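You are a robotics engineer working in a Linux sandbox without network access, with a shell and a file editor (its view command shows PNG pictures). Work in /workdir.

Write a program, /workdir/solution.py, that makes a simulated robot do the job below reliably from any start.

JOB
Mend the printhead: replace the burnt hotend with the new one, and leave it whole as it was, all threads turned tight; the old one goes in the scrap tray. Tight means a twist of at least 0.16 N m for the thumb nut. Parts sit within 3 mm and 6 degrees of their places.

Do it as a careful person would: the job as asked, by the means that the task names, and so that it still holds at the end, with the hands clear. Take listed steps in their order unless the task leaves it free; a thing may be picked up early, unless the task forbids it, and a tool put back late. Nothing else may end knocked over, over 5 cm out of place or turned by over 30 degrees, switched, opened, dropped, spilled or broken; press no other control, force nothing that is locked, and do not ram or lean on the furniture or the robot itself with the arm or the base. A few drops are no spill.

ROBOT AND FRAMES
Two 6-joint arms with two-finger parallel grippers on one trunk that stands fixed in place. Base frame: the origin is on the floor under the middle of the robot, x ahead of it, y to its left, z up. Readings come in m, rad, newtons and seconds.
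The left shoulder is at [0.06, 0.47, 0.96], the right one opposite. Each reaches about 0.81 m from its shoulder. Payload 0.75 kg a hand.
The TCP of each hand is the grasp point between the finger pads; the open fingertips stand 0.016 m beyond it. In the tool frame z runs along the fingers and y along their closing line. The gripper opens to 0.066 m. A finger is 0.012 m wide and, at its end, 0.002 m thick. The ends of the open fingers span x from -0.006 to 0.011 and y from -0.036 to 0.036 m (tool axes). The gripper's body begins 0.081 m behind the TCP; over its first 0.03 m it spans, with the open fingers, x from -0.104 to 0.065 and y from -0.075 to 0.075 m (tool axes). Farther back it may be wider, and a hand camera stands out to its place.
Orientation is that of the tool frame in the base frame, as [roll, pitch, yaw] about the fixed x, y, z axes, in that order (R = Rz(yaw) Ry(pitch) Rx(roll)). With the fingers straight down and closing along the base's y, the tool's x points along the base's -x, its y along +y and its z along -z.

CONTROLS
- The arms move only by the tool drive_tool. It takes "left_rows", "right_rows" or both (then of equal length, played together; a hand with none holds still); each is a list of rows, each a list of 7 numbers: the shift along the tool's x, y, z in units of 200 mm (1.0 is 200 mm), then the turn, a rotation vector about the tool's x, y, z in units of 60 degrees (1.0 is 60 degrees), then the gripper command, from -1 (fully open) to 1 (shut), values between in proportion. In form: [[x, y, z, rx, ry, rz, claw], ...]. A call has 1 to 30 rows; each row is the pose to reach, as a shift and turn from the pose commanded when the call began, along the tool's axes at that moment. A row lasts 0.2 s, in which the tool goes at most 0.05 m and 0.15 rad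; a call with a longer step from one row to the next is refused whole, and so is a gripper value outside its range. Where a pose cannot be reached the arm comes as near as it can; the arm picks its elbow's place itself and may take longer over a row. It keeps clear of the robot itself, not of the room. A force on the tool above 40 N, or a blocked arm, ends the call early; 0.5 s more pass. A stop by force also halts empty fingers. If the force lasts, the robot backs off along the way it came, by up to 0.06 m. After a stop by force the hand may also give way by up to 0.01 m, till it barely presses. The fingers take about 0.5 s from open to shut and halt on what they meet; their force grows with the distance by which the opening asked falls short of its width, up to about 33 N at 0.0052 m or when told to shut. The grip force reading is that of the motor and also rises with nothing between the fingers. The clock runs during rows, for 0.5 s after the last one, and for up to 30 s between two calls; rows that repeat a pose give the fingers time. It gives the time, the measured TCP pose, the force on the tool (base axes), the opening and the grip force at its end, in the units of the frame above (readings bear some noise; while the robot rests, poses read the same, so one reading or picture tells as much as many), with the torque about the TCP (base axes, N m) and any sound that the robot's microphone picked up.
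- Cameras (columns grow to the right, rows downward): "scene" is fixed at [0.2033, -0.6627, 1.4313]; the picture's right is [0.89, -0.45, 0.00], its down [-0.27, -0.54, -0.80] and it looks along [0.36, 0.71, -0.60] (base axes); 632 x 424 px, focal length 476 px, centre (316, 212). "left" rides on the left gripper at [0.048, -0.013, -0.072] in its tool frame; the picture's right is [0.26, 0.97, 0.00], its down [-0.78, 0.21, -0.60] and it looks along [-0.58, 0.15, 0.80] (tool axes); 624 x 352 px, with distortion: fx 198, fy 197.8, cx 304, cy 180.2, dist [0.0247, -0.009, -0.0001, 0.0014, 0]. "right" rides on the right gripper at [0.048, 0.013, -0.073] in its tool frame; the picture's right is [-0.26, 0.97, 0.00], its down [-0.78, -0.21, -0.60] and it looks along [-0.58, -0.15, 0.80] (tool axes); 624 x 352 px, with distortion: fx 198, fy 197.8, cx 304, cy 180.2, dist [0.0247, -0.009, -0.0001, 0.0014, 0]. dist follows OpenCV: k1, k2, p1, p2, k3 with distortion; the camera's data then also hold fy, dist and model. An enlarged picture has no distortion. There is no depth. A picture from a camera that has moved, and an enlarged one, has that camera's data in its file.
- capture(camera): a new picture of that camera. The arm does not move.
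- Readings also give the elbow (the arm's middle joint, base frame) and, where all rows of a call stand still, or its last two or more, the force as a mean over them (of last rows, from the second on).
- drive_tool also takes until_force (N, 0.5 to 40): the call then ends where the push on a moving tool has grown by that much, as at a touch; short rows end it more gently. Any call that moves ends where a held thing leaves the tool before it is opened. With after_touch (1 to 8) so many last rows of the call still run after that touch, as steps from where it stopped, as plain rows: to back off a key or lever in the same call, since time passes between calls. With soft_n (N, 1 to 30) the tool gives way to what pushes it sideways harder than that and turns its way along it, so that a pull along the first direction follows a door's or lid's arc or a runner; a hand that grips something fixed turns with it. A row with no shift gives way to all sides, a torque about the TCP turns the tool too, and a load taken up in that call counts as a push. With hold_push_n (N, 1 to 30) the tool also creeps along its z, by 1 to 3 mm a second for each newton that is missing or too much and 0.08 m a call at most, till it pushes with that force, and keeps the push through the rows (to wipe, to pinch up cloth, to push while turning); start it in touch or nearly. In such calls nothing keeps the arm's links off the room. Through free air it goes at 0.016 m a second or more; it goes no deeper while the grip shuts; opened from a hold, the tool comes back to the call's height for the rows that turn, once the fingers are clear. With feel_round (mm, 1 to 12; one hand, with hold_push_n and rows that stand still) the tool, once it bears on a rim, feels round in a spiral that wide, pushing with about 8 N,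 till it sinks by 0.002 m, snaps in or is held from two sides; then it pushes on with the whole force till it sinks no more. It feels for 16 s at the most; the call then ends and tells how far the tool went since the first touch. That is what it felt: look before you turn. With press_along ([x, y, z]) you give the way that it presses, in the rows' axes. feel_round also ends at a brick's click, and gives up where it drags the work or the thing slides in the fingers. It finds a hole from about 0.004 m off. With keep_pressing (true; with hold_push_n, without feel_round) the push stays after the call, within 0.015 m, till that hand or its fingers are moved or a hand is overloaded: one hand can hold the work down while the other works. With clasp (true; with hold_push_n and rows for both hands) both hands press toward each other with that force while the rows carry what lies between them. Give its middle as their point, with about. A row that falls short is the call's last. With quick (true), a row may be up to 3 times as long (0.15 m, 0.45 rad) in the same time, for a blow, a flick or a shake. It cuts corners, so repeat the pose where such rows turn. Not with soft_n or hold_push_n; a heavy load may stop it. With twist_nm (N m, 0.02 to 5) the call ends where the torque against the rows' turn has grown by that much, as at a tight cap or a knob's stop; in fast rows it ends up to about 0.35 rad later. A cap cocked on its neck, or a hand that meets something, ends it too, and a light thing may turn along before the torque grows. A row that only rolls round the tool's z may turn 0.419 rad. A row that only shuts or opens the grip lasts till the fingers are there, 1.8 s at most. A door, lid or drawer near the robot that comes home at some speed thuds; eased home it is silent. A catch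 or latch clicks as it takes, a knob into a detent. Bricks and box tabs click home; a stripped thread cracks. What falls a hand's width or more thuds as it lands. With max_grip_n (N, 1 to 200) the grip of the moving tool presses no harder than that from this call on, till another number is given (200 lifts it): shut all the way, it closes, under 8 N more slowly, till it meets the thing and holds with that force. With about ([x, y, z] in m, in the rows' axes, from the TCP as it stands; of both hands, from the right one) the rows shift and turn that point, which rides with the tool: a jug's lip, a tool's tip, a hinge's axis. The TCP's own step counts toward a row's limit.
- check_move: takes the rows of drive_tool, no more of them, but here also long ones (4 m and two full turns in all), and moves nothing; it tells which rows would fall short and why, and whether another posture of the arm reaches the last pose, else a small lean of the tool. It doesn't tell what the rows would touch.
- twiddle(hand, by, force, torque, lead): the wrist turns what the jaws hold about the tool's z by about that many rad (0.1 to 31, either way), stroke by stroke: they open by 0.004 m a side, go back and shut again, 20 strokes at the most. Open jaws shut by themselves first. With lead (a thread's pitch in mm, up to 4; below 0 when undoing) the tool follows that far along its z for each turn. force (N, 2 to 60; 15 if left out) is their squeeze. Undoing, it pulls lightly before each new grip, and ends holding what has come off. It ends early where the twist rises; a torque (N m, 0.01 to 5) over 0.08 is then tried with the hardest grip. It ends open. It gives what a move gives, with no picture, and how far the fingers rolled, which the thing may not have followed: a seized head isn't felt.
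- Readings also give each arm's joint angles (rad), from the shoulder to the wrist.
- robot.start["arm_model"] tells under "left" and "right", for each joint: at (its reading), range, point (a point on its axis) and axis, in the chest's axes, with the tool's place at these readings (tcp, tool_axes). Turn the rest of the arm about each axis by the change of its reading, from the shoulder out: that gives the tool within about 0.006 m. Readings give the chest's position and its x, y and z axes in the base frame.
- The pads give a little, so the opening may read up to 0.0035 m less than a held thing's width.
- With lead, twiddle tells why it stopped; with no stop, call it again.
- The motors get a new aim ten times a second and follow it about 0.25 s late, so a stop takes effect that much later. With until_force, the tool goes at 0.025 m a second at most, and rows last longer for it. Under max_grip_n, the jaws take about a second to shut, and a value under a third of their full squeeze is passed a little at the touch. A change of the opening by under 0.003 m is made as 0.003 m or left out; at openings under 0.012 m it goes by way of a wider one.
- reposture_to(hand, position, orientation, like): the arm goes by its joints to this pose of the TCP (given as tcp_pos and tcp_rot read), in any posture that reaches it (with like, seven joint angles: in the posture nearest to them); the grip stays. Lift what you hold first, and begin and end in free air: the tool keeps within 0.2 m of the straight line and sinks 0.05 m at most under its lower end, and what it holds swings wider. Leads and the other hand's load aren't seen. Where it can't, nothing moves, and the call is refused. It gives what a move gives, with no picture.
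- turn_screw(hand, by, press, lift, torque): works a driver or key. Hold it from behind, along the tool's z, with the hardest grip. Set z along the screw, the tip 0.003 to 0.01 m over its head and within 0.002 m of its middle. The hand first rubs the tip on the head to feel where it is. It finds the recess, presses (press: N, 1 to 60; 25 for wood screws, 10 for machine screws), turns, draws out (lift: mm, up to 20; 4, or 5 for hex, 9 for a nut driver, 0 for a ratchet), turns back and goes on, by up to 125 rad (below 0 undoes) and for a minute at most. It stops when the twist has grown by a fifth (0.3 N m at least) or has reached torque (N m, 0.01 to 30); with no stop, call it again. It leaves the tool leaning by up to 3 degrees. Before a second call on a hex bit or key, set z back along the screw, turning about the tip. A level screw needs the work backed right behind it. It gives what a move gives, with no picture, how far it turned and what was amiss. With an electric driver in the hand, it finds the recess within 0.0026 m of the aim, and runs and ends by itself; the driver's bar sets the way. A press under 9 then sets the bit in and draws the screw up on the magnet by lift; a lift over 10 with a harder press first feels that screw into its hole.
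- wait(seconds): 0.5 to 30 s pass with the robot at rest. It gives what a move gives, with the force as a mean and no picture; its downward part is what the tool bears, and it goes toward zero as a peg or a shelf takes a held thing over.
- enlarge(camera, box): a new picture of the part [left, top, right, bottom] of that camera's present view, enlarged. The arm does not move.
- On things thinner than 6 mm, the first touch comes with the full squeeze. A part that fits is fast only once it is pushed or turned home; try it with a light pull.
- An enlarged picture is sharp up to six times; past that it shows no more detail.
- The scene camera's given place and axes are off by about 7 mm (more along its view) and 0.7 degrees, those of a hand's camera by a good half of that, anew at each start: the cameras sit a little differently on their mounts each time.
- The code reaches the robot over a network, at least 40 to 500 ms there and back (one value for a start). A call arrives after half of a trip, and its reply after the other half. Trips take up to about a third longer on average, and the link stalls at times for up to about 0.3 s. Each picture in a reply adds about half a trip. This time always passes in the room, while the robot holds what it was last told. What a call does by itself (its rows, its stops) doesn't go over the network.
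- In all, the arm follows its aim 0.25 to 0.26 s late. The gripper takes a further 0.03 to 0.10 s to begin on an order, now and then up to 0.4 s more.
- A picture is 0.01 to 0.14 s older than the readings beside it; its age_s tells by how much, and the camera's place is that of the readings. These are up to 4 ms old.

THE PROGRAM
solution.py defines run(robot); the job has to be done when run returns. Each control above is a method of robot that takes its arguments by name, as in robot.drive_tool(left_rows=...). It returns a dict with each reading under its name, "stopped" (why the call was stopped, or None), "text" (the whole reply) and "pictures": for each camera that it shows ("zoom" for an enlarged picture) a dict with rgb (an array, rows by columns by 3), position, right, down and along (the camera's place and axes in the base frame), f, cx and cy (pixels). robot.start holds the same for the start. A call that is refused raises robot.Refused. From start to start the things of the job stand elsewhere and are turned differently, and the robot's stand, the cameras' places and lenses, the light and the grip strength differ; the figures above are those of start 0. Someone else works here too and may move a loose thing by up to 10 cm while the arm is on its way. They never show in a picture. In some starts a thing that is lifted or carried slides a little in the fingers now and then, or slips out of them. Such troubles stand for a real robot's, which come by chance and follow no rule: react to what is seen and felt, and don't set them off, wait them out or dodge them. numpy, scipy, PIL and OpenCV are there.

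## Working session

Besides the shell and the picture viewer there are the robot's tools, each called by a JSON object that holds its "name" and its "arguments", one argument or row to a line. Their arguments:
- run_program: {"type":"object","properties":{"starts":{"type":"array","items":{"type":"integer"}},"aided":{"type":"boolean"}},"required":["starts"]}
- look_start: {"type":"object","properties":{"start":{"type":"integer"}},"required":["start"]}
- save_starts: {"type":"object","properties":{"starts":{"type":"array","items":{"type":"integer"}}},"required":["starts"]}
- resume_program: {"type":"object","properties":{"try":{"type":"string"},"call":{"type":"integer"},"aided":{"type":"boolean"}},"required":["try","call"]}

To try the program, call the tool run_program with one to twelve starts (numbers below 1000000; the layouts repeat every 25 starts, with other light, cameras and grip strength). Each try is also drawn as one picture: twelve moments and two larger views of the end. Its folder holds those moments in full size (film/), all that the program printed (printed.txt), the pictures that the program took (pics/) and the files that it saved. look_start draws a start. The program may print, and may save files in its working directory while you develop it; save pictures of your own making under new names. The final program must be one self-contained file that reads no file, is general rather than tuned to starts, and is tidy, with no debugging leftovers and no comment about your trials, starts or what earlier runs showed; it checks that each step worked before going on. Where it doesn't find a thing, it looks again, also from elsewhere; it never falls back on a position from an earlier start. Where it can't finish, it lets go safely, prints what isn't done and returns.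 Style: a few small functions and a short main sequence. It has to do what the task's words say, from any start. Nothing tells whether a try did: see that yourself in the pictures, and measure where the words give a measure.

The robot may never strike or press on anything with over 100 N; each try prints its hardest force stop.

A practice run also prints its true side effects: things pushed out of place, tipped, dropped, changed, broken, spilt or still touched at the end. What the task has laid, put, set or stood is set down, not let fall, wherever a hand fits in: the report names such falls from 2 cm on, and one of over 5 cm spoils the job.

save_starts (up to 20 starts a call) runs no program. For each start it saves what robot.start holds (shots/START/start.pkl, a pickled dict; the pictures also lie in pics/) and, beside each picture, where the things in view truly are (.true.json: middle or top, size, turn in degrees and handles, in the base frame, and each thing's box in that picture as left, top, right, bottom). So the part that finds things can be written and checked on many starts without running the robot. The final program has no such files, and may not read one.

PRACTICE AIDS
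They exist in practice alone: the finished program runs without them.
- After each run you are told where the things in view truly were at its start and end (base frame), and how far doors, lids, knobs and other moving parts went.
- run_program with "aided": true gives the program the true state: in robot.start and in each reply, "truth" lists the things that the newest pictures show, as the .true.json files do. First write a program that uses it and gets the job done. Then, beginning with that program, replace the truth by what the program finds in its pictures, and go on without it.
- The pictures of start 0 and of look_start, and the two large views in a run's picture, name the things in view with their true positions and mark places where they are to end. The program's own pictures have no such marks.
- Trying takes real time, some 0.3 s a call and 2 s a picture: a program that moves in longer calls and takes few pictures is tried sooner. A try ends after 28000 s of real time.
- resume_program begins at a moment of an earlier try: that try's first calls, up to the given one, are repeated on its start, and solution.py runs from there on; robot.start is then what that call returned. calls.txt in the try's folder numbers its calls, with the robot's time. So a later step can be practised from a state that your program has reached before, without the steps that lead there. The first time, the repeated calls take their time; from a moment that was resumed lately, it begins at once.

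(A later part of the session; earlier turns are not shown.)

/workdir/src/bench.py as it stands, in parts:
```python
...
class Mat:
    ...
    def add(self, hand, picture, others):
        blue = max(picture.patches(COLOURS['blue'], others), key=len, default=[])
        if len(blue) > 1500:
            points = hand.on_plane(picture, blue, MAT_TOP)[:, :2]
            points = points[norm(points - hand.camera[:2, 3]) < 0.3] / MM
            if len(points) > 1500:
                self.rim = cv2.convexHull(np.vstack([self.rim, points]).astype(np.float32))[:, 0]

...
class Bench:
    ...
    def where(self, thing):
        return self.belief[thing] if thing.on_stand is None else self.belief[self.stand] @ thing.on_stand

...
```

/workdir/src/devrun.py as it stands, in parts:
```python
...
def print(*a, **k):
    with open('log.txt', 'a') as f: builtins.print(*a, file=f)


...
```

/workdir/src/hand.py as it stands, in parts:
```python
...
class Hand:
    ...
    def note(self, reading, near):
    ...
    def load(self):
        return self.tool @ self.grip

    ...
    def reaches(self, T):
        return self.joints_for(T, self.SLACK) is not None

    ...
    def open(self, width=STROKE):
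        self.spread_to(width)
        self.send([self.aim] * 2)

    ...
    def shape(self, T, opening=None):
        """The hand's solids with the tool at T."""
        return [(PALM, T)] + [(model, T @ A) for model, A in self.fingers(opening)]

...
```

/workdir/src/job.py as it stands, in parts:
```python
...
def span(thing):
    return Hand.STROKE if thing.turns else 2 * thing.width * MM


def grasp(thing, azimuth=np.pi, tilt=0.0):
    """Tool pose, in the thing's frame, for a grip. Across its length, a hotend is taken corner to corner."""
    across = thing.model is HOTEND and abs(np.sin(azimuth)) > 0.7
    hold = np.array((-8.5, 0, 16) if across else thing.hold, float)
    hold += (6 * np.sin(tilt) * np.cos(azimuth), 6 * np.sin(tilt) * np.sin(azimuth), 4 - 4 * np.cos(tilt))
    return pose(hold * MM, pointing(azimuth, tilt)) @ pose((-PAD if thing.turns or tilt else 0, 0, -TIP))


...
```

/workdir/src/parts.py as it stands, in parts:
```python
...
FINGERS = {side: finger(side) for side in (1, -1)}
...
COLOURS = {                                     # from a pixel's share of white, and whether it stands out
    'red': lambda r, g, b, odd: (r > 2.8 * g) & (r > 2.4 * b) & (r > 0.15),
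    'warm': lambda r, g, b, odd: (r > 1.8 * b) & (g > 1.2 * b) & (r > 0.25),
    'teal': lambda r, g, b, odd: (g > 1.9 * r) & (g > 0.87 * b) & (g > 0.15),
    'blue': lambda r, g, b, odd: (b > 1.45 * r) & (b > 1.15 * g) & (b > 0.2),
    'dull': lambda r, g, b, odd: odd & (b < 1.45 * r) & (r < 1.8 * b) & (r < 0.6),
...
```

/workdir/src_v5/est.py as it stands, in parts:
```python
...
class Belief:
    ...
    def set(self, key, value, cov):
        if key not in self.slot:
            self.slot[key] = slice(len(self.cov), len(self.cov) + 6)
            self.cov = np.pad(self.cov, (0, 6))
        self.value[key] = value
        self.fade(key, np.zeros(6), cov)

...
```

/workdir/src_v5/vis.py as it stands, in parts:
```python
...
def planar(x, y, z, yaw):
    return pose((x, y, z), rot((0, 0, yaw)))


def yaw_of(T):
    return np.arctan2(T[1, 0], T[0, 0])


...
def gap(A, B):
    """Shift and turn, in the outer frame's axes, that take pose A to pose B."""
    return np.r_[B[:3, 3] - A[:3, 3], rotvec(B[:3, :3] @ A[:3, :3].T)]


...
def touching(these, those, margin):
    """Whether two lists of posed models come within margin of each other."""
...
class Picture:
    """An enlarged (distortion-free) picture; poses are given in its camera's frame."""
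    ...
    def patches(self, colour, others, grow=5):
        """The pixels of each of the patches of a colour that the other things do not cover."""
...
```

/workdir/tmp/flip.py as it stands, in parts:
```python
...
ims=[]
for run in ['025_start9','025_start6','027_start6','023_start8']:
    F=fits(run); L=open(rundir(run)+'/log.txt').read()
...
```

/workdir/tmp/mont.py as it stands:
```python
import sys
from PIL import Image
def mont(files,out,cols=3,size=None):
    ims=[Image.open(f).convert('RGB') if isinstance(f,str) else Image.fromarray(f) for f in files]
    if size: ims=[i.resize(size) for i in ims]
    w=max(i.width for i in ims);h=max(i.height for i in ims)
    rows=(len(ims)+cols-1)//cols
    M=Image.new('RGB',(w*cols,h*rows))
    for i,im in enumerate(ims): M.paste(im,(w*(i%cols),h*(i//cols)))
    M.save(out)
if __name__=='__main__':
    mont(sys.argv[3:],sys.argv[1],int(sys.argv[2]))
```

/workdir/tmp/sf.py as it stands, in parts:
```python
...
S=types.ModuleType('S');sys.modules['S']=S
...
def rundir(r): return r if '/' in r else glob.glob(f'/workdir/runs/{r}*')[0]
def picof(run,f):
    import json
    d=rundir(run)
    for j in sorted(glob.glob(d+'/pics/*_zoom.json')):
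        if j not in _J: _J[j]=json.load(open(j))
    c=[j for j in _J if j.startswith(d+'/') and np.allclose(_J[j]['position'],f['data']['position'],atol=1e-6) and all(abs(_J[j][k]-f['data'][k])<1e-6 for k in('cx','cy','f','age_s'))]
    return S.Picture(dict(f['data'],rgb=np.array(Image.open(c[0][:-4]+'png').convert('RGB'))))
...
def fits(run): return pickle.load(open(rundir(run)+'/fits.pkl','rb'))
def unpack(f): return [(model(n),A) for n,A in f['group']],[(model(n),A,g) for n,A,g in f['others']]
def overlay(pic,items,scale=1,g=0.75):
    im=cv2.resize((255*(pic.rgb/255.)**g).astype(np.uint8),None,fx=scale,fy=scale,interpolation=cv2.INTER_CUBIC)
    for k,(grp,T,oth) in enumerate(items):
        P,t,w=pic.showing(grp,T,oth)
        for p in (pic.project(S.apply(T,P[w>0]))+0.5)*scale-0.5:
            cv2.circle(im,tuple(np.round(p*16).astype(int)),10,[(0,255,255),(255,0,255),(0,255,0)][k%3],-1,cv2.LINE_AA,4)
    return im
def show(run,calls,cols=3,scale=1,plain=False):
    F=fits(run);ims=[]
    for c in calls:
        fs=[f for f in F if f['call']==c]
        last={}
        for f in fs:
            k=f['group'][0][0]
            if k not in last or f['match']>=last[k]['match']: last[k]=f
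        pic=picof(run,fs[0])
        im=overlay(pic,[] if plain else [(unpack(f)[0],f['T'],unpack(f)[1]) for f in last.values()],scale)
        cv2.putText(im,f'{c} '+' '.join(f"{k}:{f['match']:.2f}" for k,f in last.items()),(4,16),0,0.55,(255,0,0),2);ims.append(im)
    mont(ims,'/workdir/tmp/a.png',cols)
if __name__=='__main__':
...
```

```bash
cd /workdir && awk '/=== 1 /{p=1} /=== 2 /{p=0} p' runs/029_start13/log.txt | cut -c1-200 | grep -v "> recover"; echo; awk '/=== 14 /{p=1} /=== 15 /{p=0} p' runs/029_start12/log.txt | cut -c1-200; for s in 13 14 15; do grep "match.*tray" runs/029_start$s/log.txt | cut -c1-110; echo; done
```

```text
=== 1 take_off thumb nut
> pick_up call 23 t=49.4 left thumb nut
  match 25 stand 0.96 [-1.15  1.07 -0.76] [ 0.1   0.12 -0.24] f=301
  match 27 stand 0.96 [ 0.08 -0.16 -0.21] [-0.03 -0.07 -0.06] f=281
> undo call 29 t=63.9 left thumb nut
  # 54 ['stopped in row 6 (left hand): the held thing left the tool; the commanded pose is now the measured one']
Trying again: stopped in row 6 (left hand): the held thing left the tool; the commanded pose is now the measured one.
  match 61 stand 0.96 [ 1.06 -0.85  0.2 ] [-0.14 -0.09  0.02] f=517
  inspect 61 thumb nut 0.95 [ 0.19  0.42  1.9  -0.84 -0.36  0.26]
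> pick_up call 61 t=149.9 left thumb nut
  match 63 stand 0.92 [-0.53  1.05 -0.08] [ 0.11  0.03 -0.12] f=307
  match 65 stand 0.92 [-0.27 -0.   -0.03] [-0.   -0.01 -0.03] f=286
> undo call 66 t=159.2 left thumb nut
  # 71 ['stopped in row 8 (left hand): the held thing left the tool; the commanded pose is now the measured one']
Trying again: stopped in row 8 (left hand): the held thing left the tool; the commanded pose is now the measured one.
> pick_up call 75 t=175.8 left thumb nut
  match 77 stand 0.44 [ 1.45 -4.81 -1.51] [-0.3  -0.3  -0.19] f=309
  match 77 stand 0.89 [ -1.69 -11.43   0.09] [-0.07 -0.08  5.44] f=309
  match 79 stand 0.92 [ 0.05 -0.69  0.05] [-0.02 -0.07 -0.07] f=289
> undo call 88 t=200.7 left thumb nut
  match 104 stand 0.94 [-0.47 -0.1  -0.11] [-0.03  0.18  0.2 ] f=303
  load 105 thumb nut 1.00 [-0.38 -0.04  0.15] [0.   0.11 0.01] open 0.0223
> set_down call 105 t=243.7 left
  load 107 thumb nut 1.00 [-0.07  0.03  0.2 ] [ 0.05  0.1  -0.  ] open 0.0223
  match 111 thumb nut 0.99 [ 0.28  0.77 -0.68] [0.02 0.1  0.11] f=903
    thumb nut at [431.41 402.93 746.49] -83.6 | true ([0.435, 0.397, 0.746], 134.0, 0)
== checkpoint 2 call 111 time 253.8 cpu 17 00:57:23

=== 14 tighten thumb nut
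> pick_up call 360 t=741.1 left thumb nut
  match 362 thumb nut 0.99 [-0.14 -0.03 -0.25] [-0.    0.04  0.05] f=893
  match 364 thumb nut 1.00 [0.14 0.05 0.04] [ 0.   -0.02  0.03] f=891
  load 371 thumb nut 0.99 [0.55 0.1  0.2 ] [0.07 0.51 0.  ] open 0.0224
> seat call 371 t=759.2 left thumb nut
> sight call 372 t=764.1 left
  load 373 thumb nut 1.00 [ 0.13 -0.03 -0.11] [-0.05 -0.26  0.  ] open 0.0224
  match 374 stand 0.97 [0.29 0.16 0.09] [ 0.04 -0.05 -0.02] f=309
    on stand [-0.07 -1.2  18.44 -0.19  0.46  0.26] F [0.9, 0.0, 0.3]
  dip 376 thumb nut before [-0.23 -0.01] h 8.0 after [ 0.89 -0.2 ] [-0.54  0.23 -4.66] dq [-0.4 27.4  2.3  0.1 -8.5  0.4] excess 7
> sight call 376 t=769.0 left
  load 377 thumb nut 0.98 [ 0.05 -0.03  0.01] [-0.02  0.07 -0.  ] open 0.0224
  match 378 stand 0.97 [-0.39  0.28 -0.27] [0.02 0.01 0.01] f=290
    on stand [-0.15 -0.31  4.41 -0.36  0.45 -0.71] F [-0.5, -0.1, 5.5]
  match 382 stand 0.97 [ 0.06 -0.35  0.16] [-0.02 -0.07  0.09] f=339
  inspect 382 thumb nut 0.98 [-0.1  -0.19  4.1   0.21 -0.2  -0.  ]
> do_up call 382 t=776.1 left thumb nut
  match 384 stand 0.97 [-0.02  0.08 -0.2 ] [ 0.02 -0.01 -0.  ] f=329
  match 386 stand 0.96 [0.21 0.18 0.15] [ 0.01 -0.04 -0.01] f=306
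  # 414 ['stopped in row 7 (left hand): the held thing left the tool; the commanded pose is now the measured one']
> wring call 414 t=882.3 left thumb nut
  match 422 stand 0.97 [7.08 3.61 0.01] [ 0.02 -0.33  2.12] f=316
    wring True [0.01, 0.06, -0.02, 0.0, 0.0, -0.03, -0.01, 0.27, 0.28, 0.23, 0.21, 0.29]
  match 436 stand 0.97 [ 1.12  0.9  -0.33] [ 0.   -0.02  0.05] f=334
  inspect 436 thumb nut 0.97 [ 0.03  0.1  -0.13 -0.48 -0.04 -0.13]
    thumb nut at [486.84 347.19 821.54] -104.1 | true ([0.49, 0.347, 0.821], -107.0, 0)
== checkpoint 15 call 436 time 919.2 cpu 56 01:12:48
  match 5 scrap tray 1.00 [-0.02 -0.2  10.03] [-1.37 -0.06  0.02] f=538
  match 7 scrap tray 0.99 [ 1.17  3.05 -1.25] [0.73 0.08 0.04] f=428
  match 9 scrap tray 1.00 [ 3.02 -5.75 -1.59] [-0.26  0.07 -0.75] f=462
  match 236 scrap tray 1.00 [-0.08  0.05  1.33] [-0.06 -0.2   0.05] f=501
  match 254 scrap tray 0.77 [-6.7  -6.41  2.9 ] [ 0.09 -0.31 -0.1 ] f=523
  match 262 scrap tray 0.58 [-1.97  2.05 -2.06] [-0.    0.3   0.21] f=690
  match 262 scrap tray 0.57 [-1.29  2.2  -3.15] [-0.05  0.42  0.2 ] f=690
  match 262 scrap tray 0.57 [-1.3   2.19 -3.14] [-0.09  0.44  0.2 ] f=690
  match 270 scrap tray 0.90 [-6.06  0.87  7.47] [ 0.22 -1.13 -0.48] f=515

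  match 5 scrap tray 0.99 [-5.43  0.73 11.62] [-4.24 -2.45 -0.78] f=600
  match 7 scrap tray 0.99 [0.63 1.23 0.68] [ 0.13  0.36 -0.12] f=434
  match 9 scrap tray 1.00 [ 5.   -8.68 -2.36] [-0.62 -0.34 -0.91] f=499
  match 207 scrap tray 1.00 [-0.    0.07  1.91] [-0.03 -0.22  0.05] f=508
  match 221 scrap tray 1.00 [-0.07  0.03  3.38] [ 0.04 -0.38  0.04] f=515
  match 238 scrap tray 0.87 [-4.89 -6.36  0.8 ] [ 0.   -0.26 -0.03] f=508
  match 246 scrap tray 0.69 [-4.59 -9.69 -0.2 ] [-0.36  0.36 -0.28] f=711
  match 246 scrap tray 0.64 [ -2.49 -13.12  -3.22] [-0.23  0.45 -0.04] f=711
  match 246 scrap tray 0.64 [ -2.44 -13.09  -3.3 ] [-0.11  0.43 -0.  ] f=711
  match 263 scrap tray 0.99 [-17.55  -2.47   6.57] [ 0.12 -0.48  0.35] f=846

  match 5 scrap tray 0.99 [-0.01  0.1   9.32] [ 0.47 -0.07  0.01] f=542
  match 7 scrap tray 0.98 [ 1.64  1.74 -1.47] [0.36 0.04 0.06] f=423
  match 9 scrap tray 1.00 [ 2.31 -7.03 -1.31] [-0.42 -0.15 -0.32] f=456
  match 191 scrap tray 1.00 [-0.21 -0.02  0.55] [-0.04 -0.05  0.05] f=508
  match 213 scrap tray 0.83 [-0.18  0.4   5.23] [ 0.13 -0.68 -0.02] f=522
  match 221 scrap tray 0.55 [ 0.36 10.87 -4.4 ] [0.36 0.24 0.11] f=684
  match 221 scrap tray 0.56 [ 0.33 10.79 -4.46] [ 0.08  0.56 -0.28] f=684
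  match 221 scrap tray 0.55 [ 0.2  10.81 -4.25] [-0.06  0.69 -0.32] f=684
  match 233 scrap tray 0.99 [0.14 0.01 6.04] [ 0.15 -0.59  0.01] f=554
```

```bash
cd /workdir && cat > tmp/ms.py <<'E'
"ms.py cols run:call ... [-p]"
from sf import *
ims=[]
for a in sys.argv[2:]:
    if a.startswith('-'): continue
    run,cs=a.split(':'); F=fits(run)
    for c in map(int,cs.split(',')):
        fs=[f for f in F if f['call']==c]; last={}
        for f in fs:
            k=f['group'][0][0]
            if k not in last or f['match']>=last[k]['match']: last[k]=f
        pic=picof(run,fs[0])
        im=overlay(pic,[] if '-p' in sys.argv else [(unpack(f)[0],f['T'],unpack(f)[1]) for f in last.values()])
        cv2.putText(im,f'{run[4:]} {c} '+' '.join(f"{k}:{f['match']:.2f}" for k,f in last.items()),(4,16),0,0.55,(255,0,0),2);ims.append(im)
mont(ims,'/workdir/tmp/a.png',int(sys.argv[1]))
E
python3 tmp/ms.py 3 029_start13:254,262,270 029_start15:221 029_start8:232,249,251,260,276; awk '/=== 11/{p=1} p' runs/029_start8/log.txt | cut -c1-200 | head -24 | grep -v "on stand\|> sight\|> recover"
```

```text
=== 11 put_on clamp plate
> pick_up call 342 t=712.6 left clamp plate
  match 344 clamp plate 0.99 [ 0.64 -0.28  0.01] [-0.02 -0.05 -0.02] f=553
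  match 346 clamp plate 1.00 [-0.    0.01 -0.09] [0.01 0.02 0.  ] f=508
  load 355 clamp plate 1.00 [-0.18  0.05 -0.33] [-0.22 -0.08 -0.34] open 0.0532
> seat call 355 t=732.8 left clamp plate
  # 356 ['stopped in row 15 (left hand): the held thing left the tool; the commanded pose is now the measured one']
Trying again: stopped in row 15 (left hand): the held thing left the tool; the commanded pose is now the measured one.
  match 362 stand 0.96 [-1.44 -1.07  0.05] [-0.16  0.31  0.17] f=395
  inspect 362 clamp plate 0.43 None
  survey 364 clamp plate [array([502., 344., 747.])]
  recognise 365 clamp plate [502. 344. 747.] False False [([0.496, 0.337, 0.744], 180)]
  survey 367 clamp plate [array([447., 267., 747.]), array([443., 312., 747.]), array([501., 343., 747.])]
  match 368 clamp plate 1.00 [-0.1   0.04 -0.14] [-0.01 -0.02 -0.01] f=707
  recognise 368 clamp plate [501. 343. 747.] True 0 [([0.496, 0.337, 0.744], 180)]
  survey 371 clamp plate [array([436., 259., 747.]), array([457., 328., 747.]), array([473., 398., 747.]), array([521., 325., 747.])]
  recognise 372 clamp plate [521. 325. 747.] False False [([0.496, 0.337, 0.744], 180)]
  recognise 373 clamp plate [457. 328. 747.] False False [([0.496, 0.337, 0.744], 180)]
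  recognise 374 clamp plate [473. 398. 747.] False False [([0.496, 0.337, 0.744], 180)]
  match 375 clamp plate 0.84 [-0.01  0.62 -8.67] [-0.93 -0.    0.31] f=879
  recognise 375 clamp plate [436. 259. 747.] True 0 [([0.496, 0.337, 0.744], 180)]
  survey 378 clamp plate [array([432., 290., 747.]), array([499., 344., 747.])]
```

View /workdir/tmp/a.png

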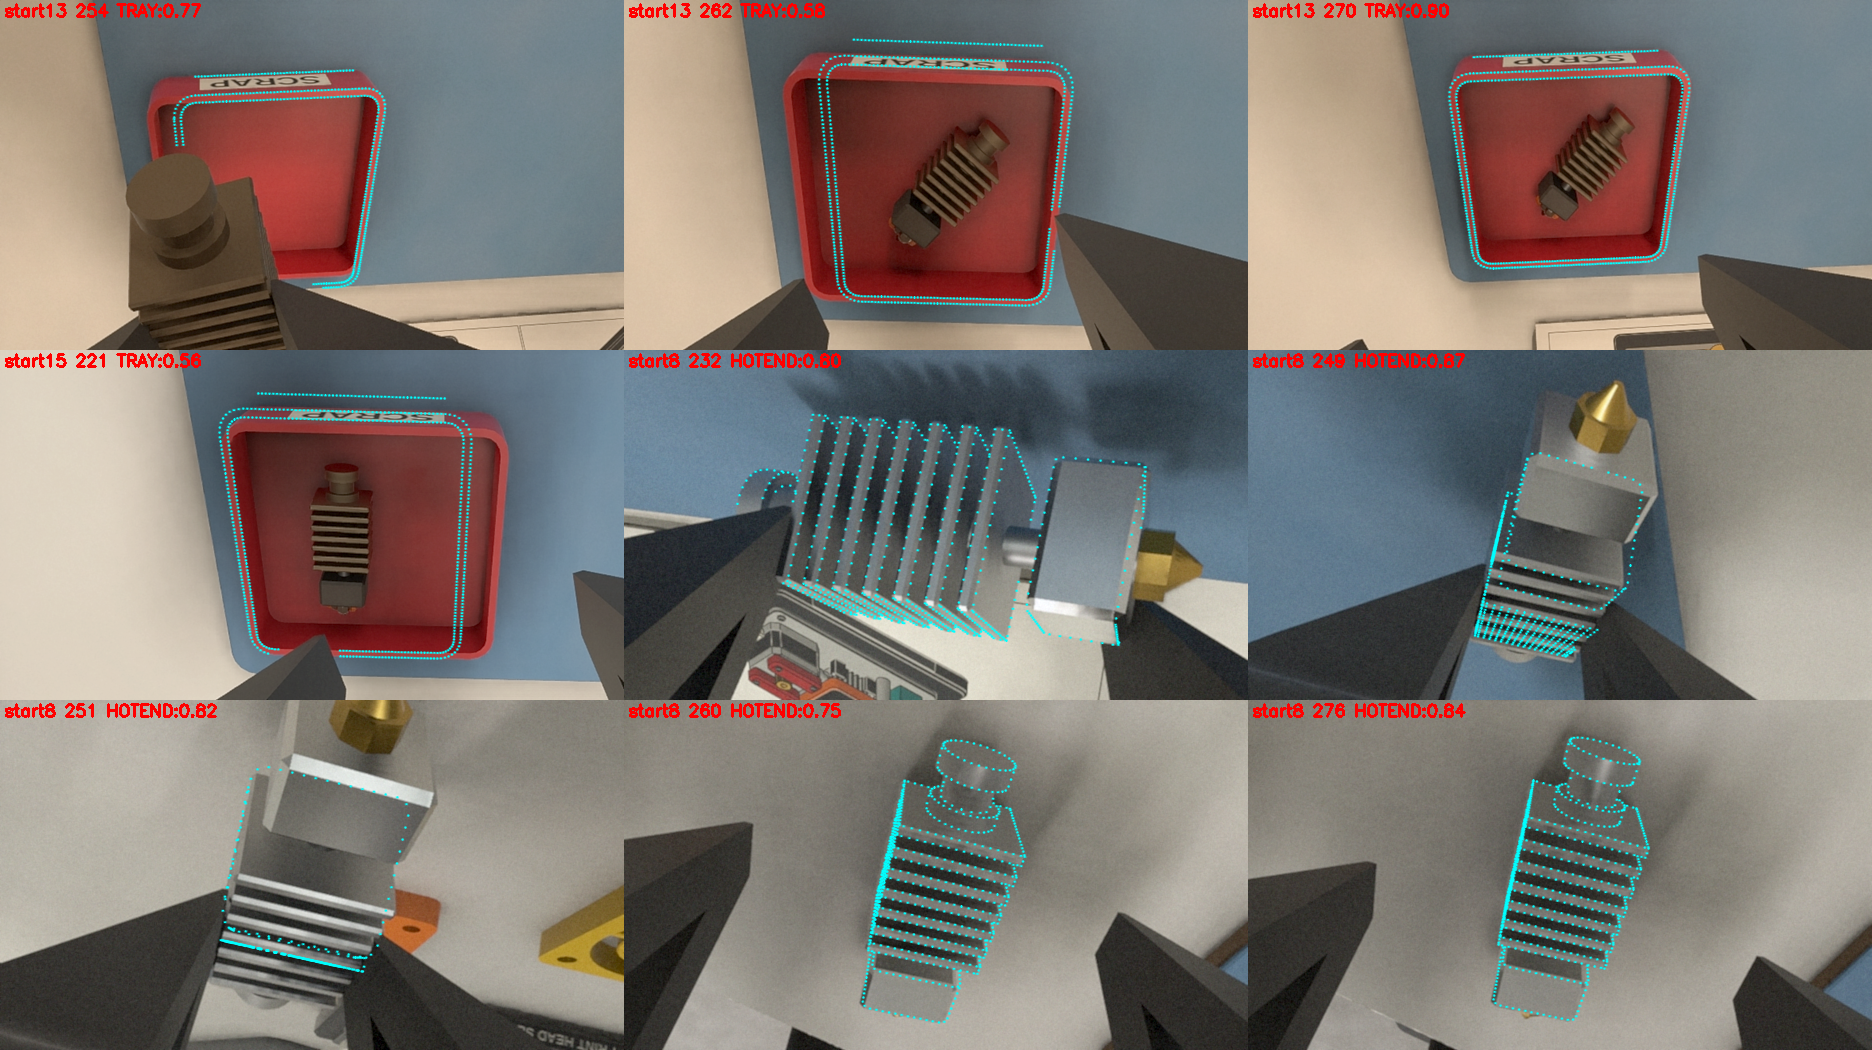

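```bash
cd /workdir && cat > tmp/lg.py <<'E'
import pickle,sys,glob,numpy as np
L=pickle.load(open(glob.glob(f'/workdir/runs/{sys.argv[1]}')[0]+'/log.pkl','rb')); a,b=map(int,sys.argv[2:4]); key=sys.argv[4] if len(sys.argv)>4 else None
for n,name,k,r in L:
    if a<=n<=b and name=='drive_tool':
        s='left' if 'left_rows' in k else 'right'
        tr=[(t.get('centre'),t['yaw']) for t in r.get('truth') or [] if key and key in t['name']]
        print(n,len(k[s+'_rows']),round(k[s+'_rows'][-1][6],1),np.round(np.array(r[s+'_tcp_pos'])*1e3,1),'j6',r[s+'_joint angles'][6],'op',r[s+'_opening'],r[s+'_grip_force'],'F',r[s+'_wrist_force'],(r['stopped'] or '')[:50],*tr)
E
python3 tmp/lg.py 029_start13 44 57; python3 tmp/lg.py 029_start13 66 72; echo; python3 tmp/lg.py 029_start12 405 421; python3 tmp/ms.py 3 029_start8:344,368,375 -p
```

```text
44 15 1.0 [522.6 279.6 840.7] j6 2.789 op 0.0226 12.6 F [-3.3, 0.9, 2.9] 
45 15 -0.0 [524.  279.5 840.9] j6 -2.787 op 0.0336 0.0 F [1.6, 0.0, 0.5] 
46 5 -0.0 [523.3 279.2 839.5] j6 -2.789 op 0.0336 0.1 F [-3.3, 0.4, -1.5] 
47 15 1.0 [523.4 279.  840.2] j6 2.793 op 0.0225 13.1 F [-3.3, 1.2, -0.4] 
48 15 -0.0 [523.9 279.5 840.5] j6 -2.784 op 0.0345 0.0 F [0.2, 0.4, -1.2] 
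49 5 -0.0 [524.1 279.8 840.2] j6 -2.786 op 0.0344 0.0 F [2.3, -0.8, -1.0] 
50 5 -0.0 [523.4 279.2 840.6] j6 -2.782 op 0.0344 0.0 F [0.4, -1.4, -0.6] 
51 15 1.0 [523.1 279.3 841.1] j6 2.796 op 0.0224 16.0 F [2.0, -1.4, 0.9] 
52 5 1.0 [523.1 279.3 844.5] j6 2.798 op 0.0224 16.3 F [5.4, -3.0, 0.2] 
53 2 1.0 [523.1 279.3 844.4] j6 2.798 op 0.0221 32.1 F [3.9, -0.9, 1.0] 
54 6 1.0 [523.5 278.8 854.2] j6 2.8 op 0.0 25.8 F [7.0, -3.1, 0.7] stopped in row 6 (left hand): the held thing left 
55 6 1.0 [523.  279.4 883.4] j6 2.794 op 0.0 26.2 F [-2.9, 1.5, -1.6] 
56 2 -1.0 [522.1 279.7 883.9] j6 2.796 op 0.0659 0.0 F [-5.4, 1.7, -2.0] 
57 2 -1.0 [ 587.7 -325.3  994.7] j6 0.033 op 0.066 0.1 F [-0.8, 0.1, -0.5] 
66 6 -0.5 [523.2 280.1 838.7] j6 1.995 op 0.0479 0.1 F [-5.0, 0.9, -1.8] 
67 13 -0.0 [524.2 280.4 839.8] j6 -2.794 op 0.0339 0.0 F [2.8, -0.6, -1.2] 
68 5 -0.0 [522.5 280.3 836.8] j6 -2.8 op 0.0339 0.1 F [-3.7, 0.6, -2.6] 
69 5 -0.0 [524.6 279.7 839.7] j6 -2.8 op 0.0339 0.1 F [1.1, -0.3, -1.0] 
70 5 -0.0 [523.1 279.4 837.4] j6 -2.801 op 0.0339 0.2 F [2.8, -1.9, -2.1] 
71 15 1.0 [525.3 289.4 837.7] j6 -0.442 op 0.0 25.3 F [2.5, -0.9, 1.1] stopped in row 8 (left hand): the held thing left 
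72 7 1.0 [525.5 297.6 877.1] j6 -0.442 op 0.0 25.6 F [-1.4, 0.1, -1.5] 

405 15 1.0 [483.  343.4 837.7] j6 -2.782 op 0.0225 12.5 F [0.4, 0.4, 0.9] 
406 15 -0.0 [482.9 343.8 838.1] j6 2.801 op 0.0335 0.1 F [-3.2, 1.8, -1.2] 
407 15 1.0 [483.  343.5 838.3] j6 -2.777 op 0.0226 12.8 F [3.2, -1.4, 0.2] 
408 15 -0.0 [483.4 343.9 838.3] j6 2.798 op 0.0335 0.1 F [1.5, -1.2, -1.0] 
409 5 -0.0 [484.  343.6 836.7] j6 2.798 op 0.0335 0.0 F [4.1, -0.7, 0.2] 
410 15 1.0 [486.8 343.3 837.7] j6 -2.791 op 0.0204 14.9 F [6.4, -1.5, -1.2] 
411 15 -0.0 [484.8 343.9 837.7] j6 2.793 op 0.0345 0.1 F [1.0, -0.2, -0.3] 
412 5 -0.0 [483.4 344.7 835.8] j6 2.793 op 0.0345 0.1 F [0.5, 1.4, -1.3] 
413 5 -0.0 [483.  343.3 835.9] j6 2.791 op 0.0345 0.0 F [-0.4, 1.0, -1.1] 
414 15 1.0 [478.9 336.7 839.9] j6 0.572 op 0.0 25.7 F [-7.8, 1.0, 0.6] stopped in row 7 (left hand): the held thing left 
415 2 -0.0 [481.  336.  839.4] j6 0.51 op 0.0341 0.2 F [3.6, -1.5, 1.5] 
416 5 -0.0 [479.5 336.9 838.1] j6 0.489 op 0.0341 0.1 F [-0.8, -0.7, -1.2] 
417 5 -0.0 [481.  338.7 836.2] j6 0.485 op 0.0341 0.2 F [3.2, -1.0, -0.3] 
418 5 -0.0 [480.9 339.7 836.4] j6 0.483 op 0.0341 0.1 F [-1.2, 0.2, -2.3] 
419 5 -0.0 [481.3 341.2 837. ] j6 0.482 op 0.0341 0.0 F [-0.3, 0.4, -0.4] 
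420 5 -0.0 [481.3 341.1 836.2] j6 0.482 op 0.0341 0.2 F [0.1, -0.5, -1.2] 
421 5 -0.0 [481.7 342.1 835.7] j6 0.478 op 0.0341 0.1 F [1.1, -0.2, -0.9] 
```

View /workdir/tmp/a.png

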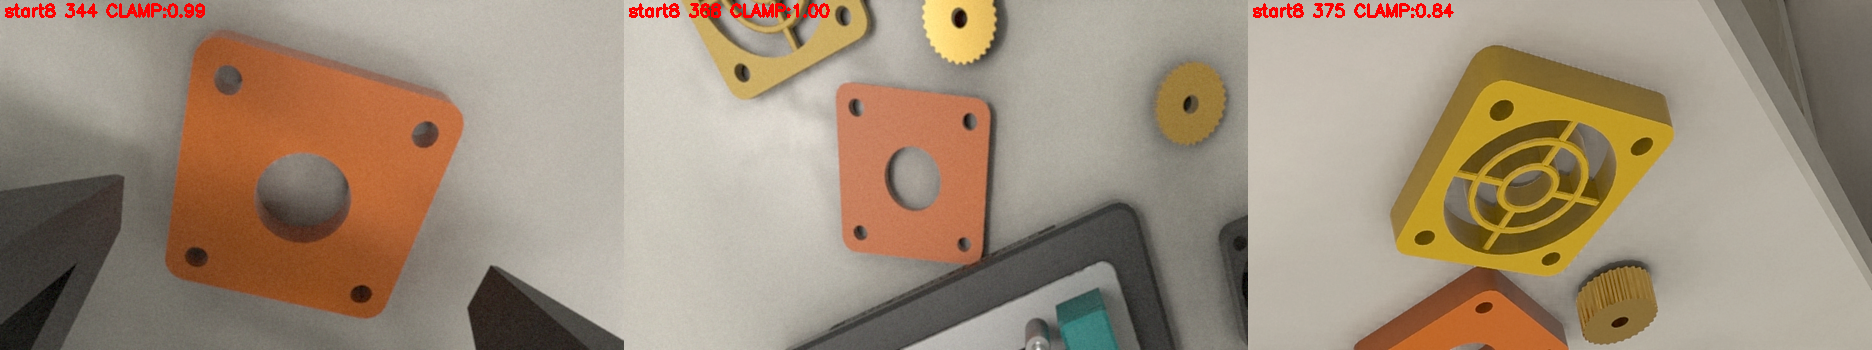

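```bash
cd /workdir && cat > tmp/st.py <<'E'
"load a dev state offline"
from sf import *
def state(run,k):
    class Up(pickle.Unpickler):
        def persistent_load(s,k): return None if k=='spy' else S.FINGERS[int(k[1:])] if k in('F1','F-1') else getattr(S,k)
    n,(b,_)=Up(open(rundir(run)+f'/state_{k}.pkl','rb')).load(); return b
E
cat > tmp/q1.py <<'E'
from st import *
b=state('029_start8',11); c=b.clamp
b.note(c,S.planar(.501,.339,.74,-94*S.DEG),1,1)
for t in b.things: print(t.name,b.where(t)[:3,3]*1e3,round(S.yaw_of(b.where(t))/S.DEG))
for side in (0,90,180,270):
    tool=b.where(c)@S.grasp(c,side*S.DEG); sh=b.left.shape(tool,S.span(c))
    print(side,b.left.reaches(tool),[(t.name,k) for t in b.things if t is not c for k,x in enumerate(sh) if S.touching([x],[(t.model,b.where(t))],0.003)])
for run,call in[('029_start8',249),('029_start8',251),('025_start6',295)]:
    print(run,call,[(round(f['match'],2),(S.gap(f['prior'],f['T'])*[1e3,1e3,1e3,57,57,57]).round(1).tolist()) for f in fits(run) if f['call']==call])
import collections
M=collections.defaultdict(list)
for d in sorted(glob.glob('/workdir/runs/029*')):
    seen=set()
    for f in fits(d):
        if f['call'] not in seen and f['group'][0][0] not in('F1',): seen.add(f['call']); M[f['group'][0][0],len([o for o in f['others']])<=2].append(f['match'])
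for k,v in sorted(M.items()): print(k,len(v),np.percentile(v,[0,2,10,50]))
E
cd tmp; python3 q1.py
```

```text
stand [574.88 371.03 740.04] -66
scrap tray [ 657.88 -354.5   748.03] -178
thumb nut [450.65 352.68 739.99] -66
thumb nut [471.49 431.91 739.99] -66
fan guard [486.24 296.39 740.  ] -66
fan [524.44 483.76 740.  ] -66
clamp plate [501. 339. 740.] -94
air duct [558.87 406.58 760.08] -66
burnt hotend [ 654.37 -352.07  751.96] -178
new hotend [574.89 371.02 760.04] -66
0 True [('stand', 1), ('thumb nut', 2)]
90 True [('fan guard', 2), ('air duct', 1)]
180 True [('stand', 2), ('thumb nut', 1)]
270 False [('fan guard', 1), ('air duct', 2)]
029_start8 249 [(0.8, [0.2, 0.4, 0.3, -0.0, 0.0, -0.2]), (0.82, [1.2, -0.5, 1.6, 22.7, 6.9, 4.5]), (0.87, [0.9, 0.4, 1.9, 20.6, 6.4, 3.9])]
029_start8 251 [(0.79, [-0.0, -0.1, -0.1, -0.0, 0.4, -0.1]), (0.78, [-0.0, -0.1, -0.1, -0.1, 0.5, -0.2]), (0.82, [1.5, -3.8, -7.1, 15.3, 8.7, 0.9])]
025_start6 295 [(0.65, [-0.3, 4.9, 2.0, 5.4, 0.3, 1.1]), (0.75, [0.5, 9.1, -5.9, -1.7, 0.4, 1.6]), (0.77, [-1.3, 10.1, 2.8, 20.5, 8.7, 3.6])]
('CLAMP', False) 36 [0.84 0.87 0.89 0.99]
('CLAMP', True) 53 [0.87 0.88 0.98 0.99]
('DUCT', False) 28 [0.96 0.96 0.97 0.98]
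('DUCT', True) 58 [0.89 0.9  0.94 0.98]
('FAN', False) 28 [0.98 0.98 0.98 0.99]
('FAN', True) 49 [0.9  0.91 0.94 0.98]
('GUARD', False) 39 [0.08 0.61 0.82 0.99]
('GUARD', True) 47 [0.96 0.97 0.99 1.  ]
('HOTEND', False) 158 [0.   0.75 0.85 0.9 ]
('HOTEND', True) 95 [0.77 0.78 0.82 0.91]
('NUT', False) 50 [0.96 0.97 0.99 1.  ]
('NUT', True) 83 [0.93 0.95 0.97 0.99]
('STAND', False) 507 [0.19 0.85 0.88 0.92]
('TRAY', False) 34 [0.55 0.57 0.76 0.99]
('TRAY', True) 29 [0.97 0.97 0.98 0.99]
```

```bash
cd /workdir && cat > tmp/q2.py <<'E'
from sf import *
import json
for d in sorted(glob.glob('/workdir/runs/02[59]*')):
    out=[]
    for j in sorted(glob.glob(d+'/pics/*_zoom.json')):
        m=json.load(open(j))
        if m['f']>215: continue
        pic=S.Picture(dict(m,rgb=np.array(Image.open(j[:-4]+'png').convert('RGB'))))
        light=pic.tone.sum(2); white=np.median(pic.tone[light>=np.percentile(light,90)],0); N=pic.tone/white
        for px in pic.patches(S.COLOURS['warm'],[]):
            if len(px)>120:
                v=N[px[:,1],px[:,0]]; out.append(np.median(v[:,1]/v[:,0]))
    print(d[-11:],np.histogram(out,np.arange(0.3,1.11,0.05))[0])
print(np.arange(0.3,1.11,0.05))
E
cd tmp; python3 q2.py
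```

```text
/025_start2 [0 0 0 2 1 0 0 0 0 5 3 0 0 0 0 0]
/025_start3 [0 0 0 2 0 0 0 0 2 3 3 0 0 0 0 0]
/025_start4 [0 0 0 2 2 0 0 0 1 2 5 0 0 0 0 0]
/025_start5 [0 0 0 2 1 0 0 0 1 4 5 0 0 0 0 0]
/025_start6 [  0   0   0   3   2   0   0   0  22  39 100   0   0   0   0   0]
/025_start7 [0 0 0 3 1 0 0 0 0 7 2 0 0 0 0 0]
/025_start8 [ 0  0  0 12  1  0  0  1  0  8 12  0  0  0  0  0]
/025_start9 [ 0  0  0  2  0  0  0  0  0  1 10  0  0  0  0  0]
029_start10 [ 0  0  0  6  0  0  0  0  1 10 13  0  0  0  0  0]
029_start12 [ 0  0  0  6  1  0  0  0  1  9 14  0  0  0  0  0]
029_start13 [0 0 0 5 0 0 0 0 0 6 3 0 0 0 0 0]
029_start14 [ 0  0  0  8  2  0  0  0  1  4 21  0  0  0  0  0]
029_start15 [0 0 0 7 1 0 0 0 0 4 7 0 0 0 0 0]
029_start16 [ 0  0  0  7 16  0  0  0  1  5 14  0  0  0  0  0]
/029_start6 [  0   0   0   3   0   0   0   0  19 110  46   0   0   0   0   0]
/029_start7 [0 0 0 4 2 0 0 0 1 9 3 0 0 0 0 0]
/029_start8 [  0   0   0  62  74  33   7  11  17 226 145   3   0   0   0   0]
/029_start9 [ 0  0  0  7  2  0  0  0  1  5 12  0  0  0  0  0]
[0.3  0.35 0.4  0.45 0.5  0.55 0.6  0.65 0.7  0.75 0.8  0.85 0.9  0.95 1.   1.05 1.1 ]
```

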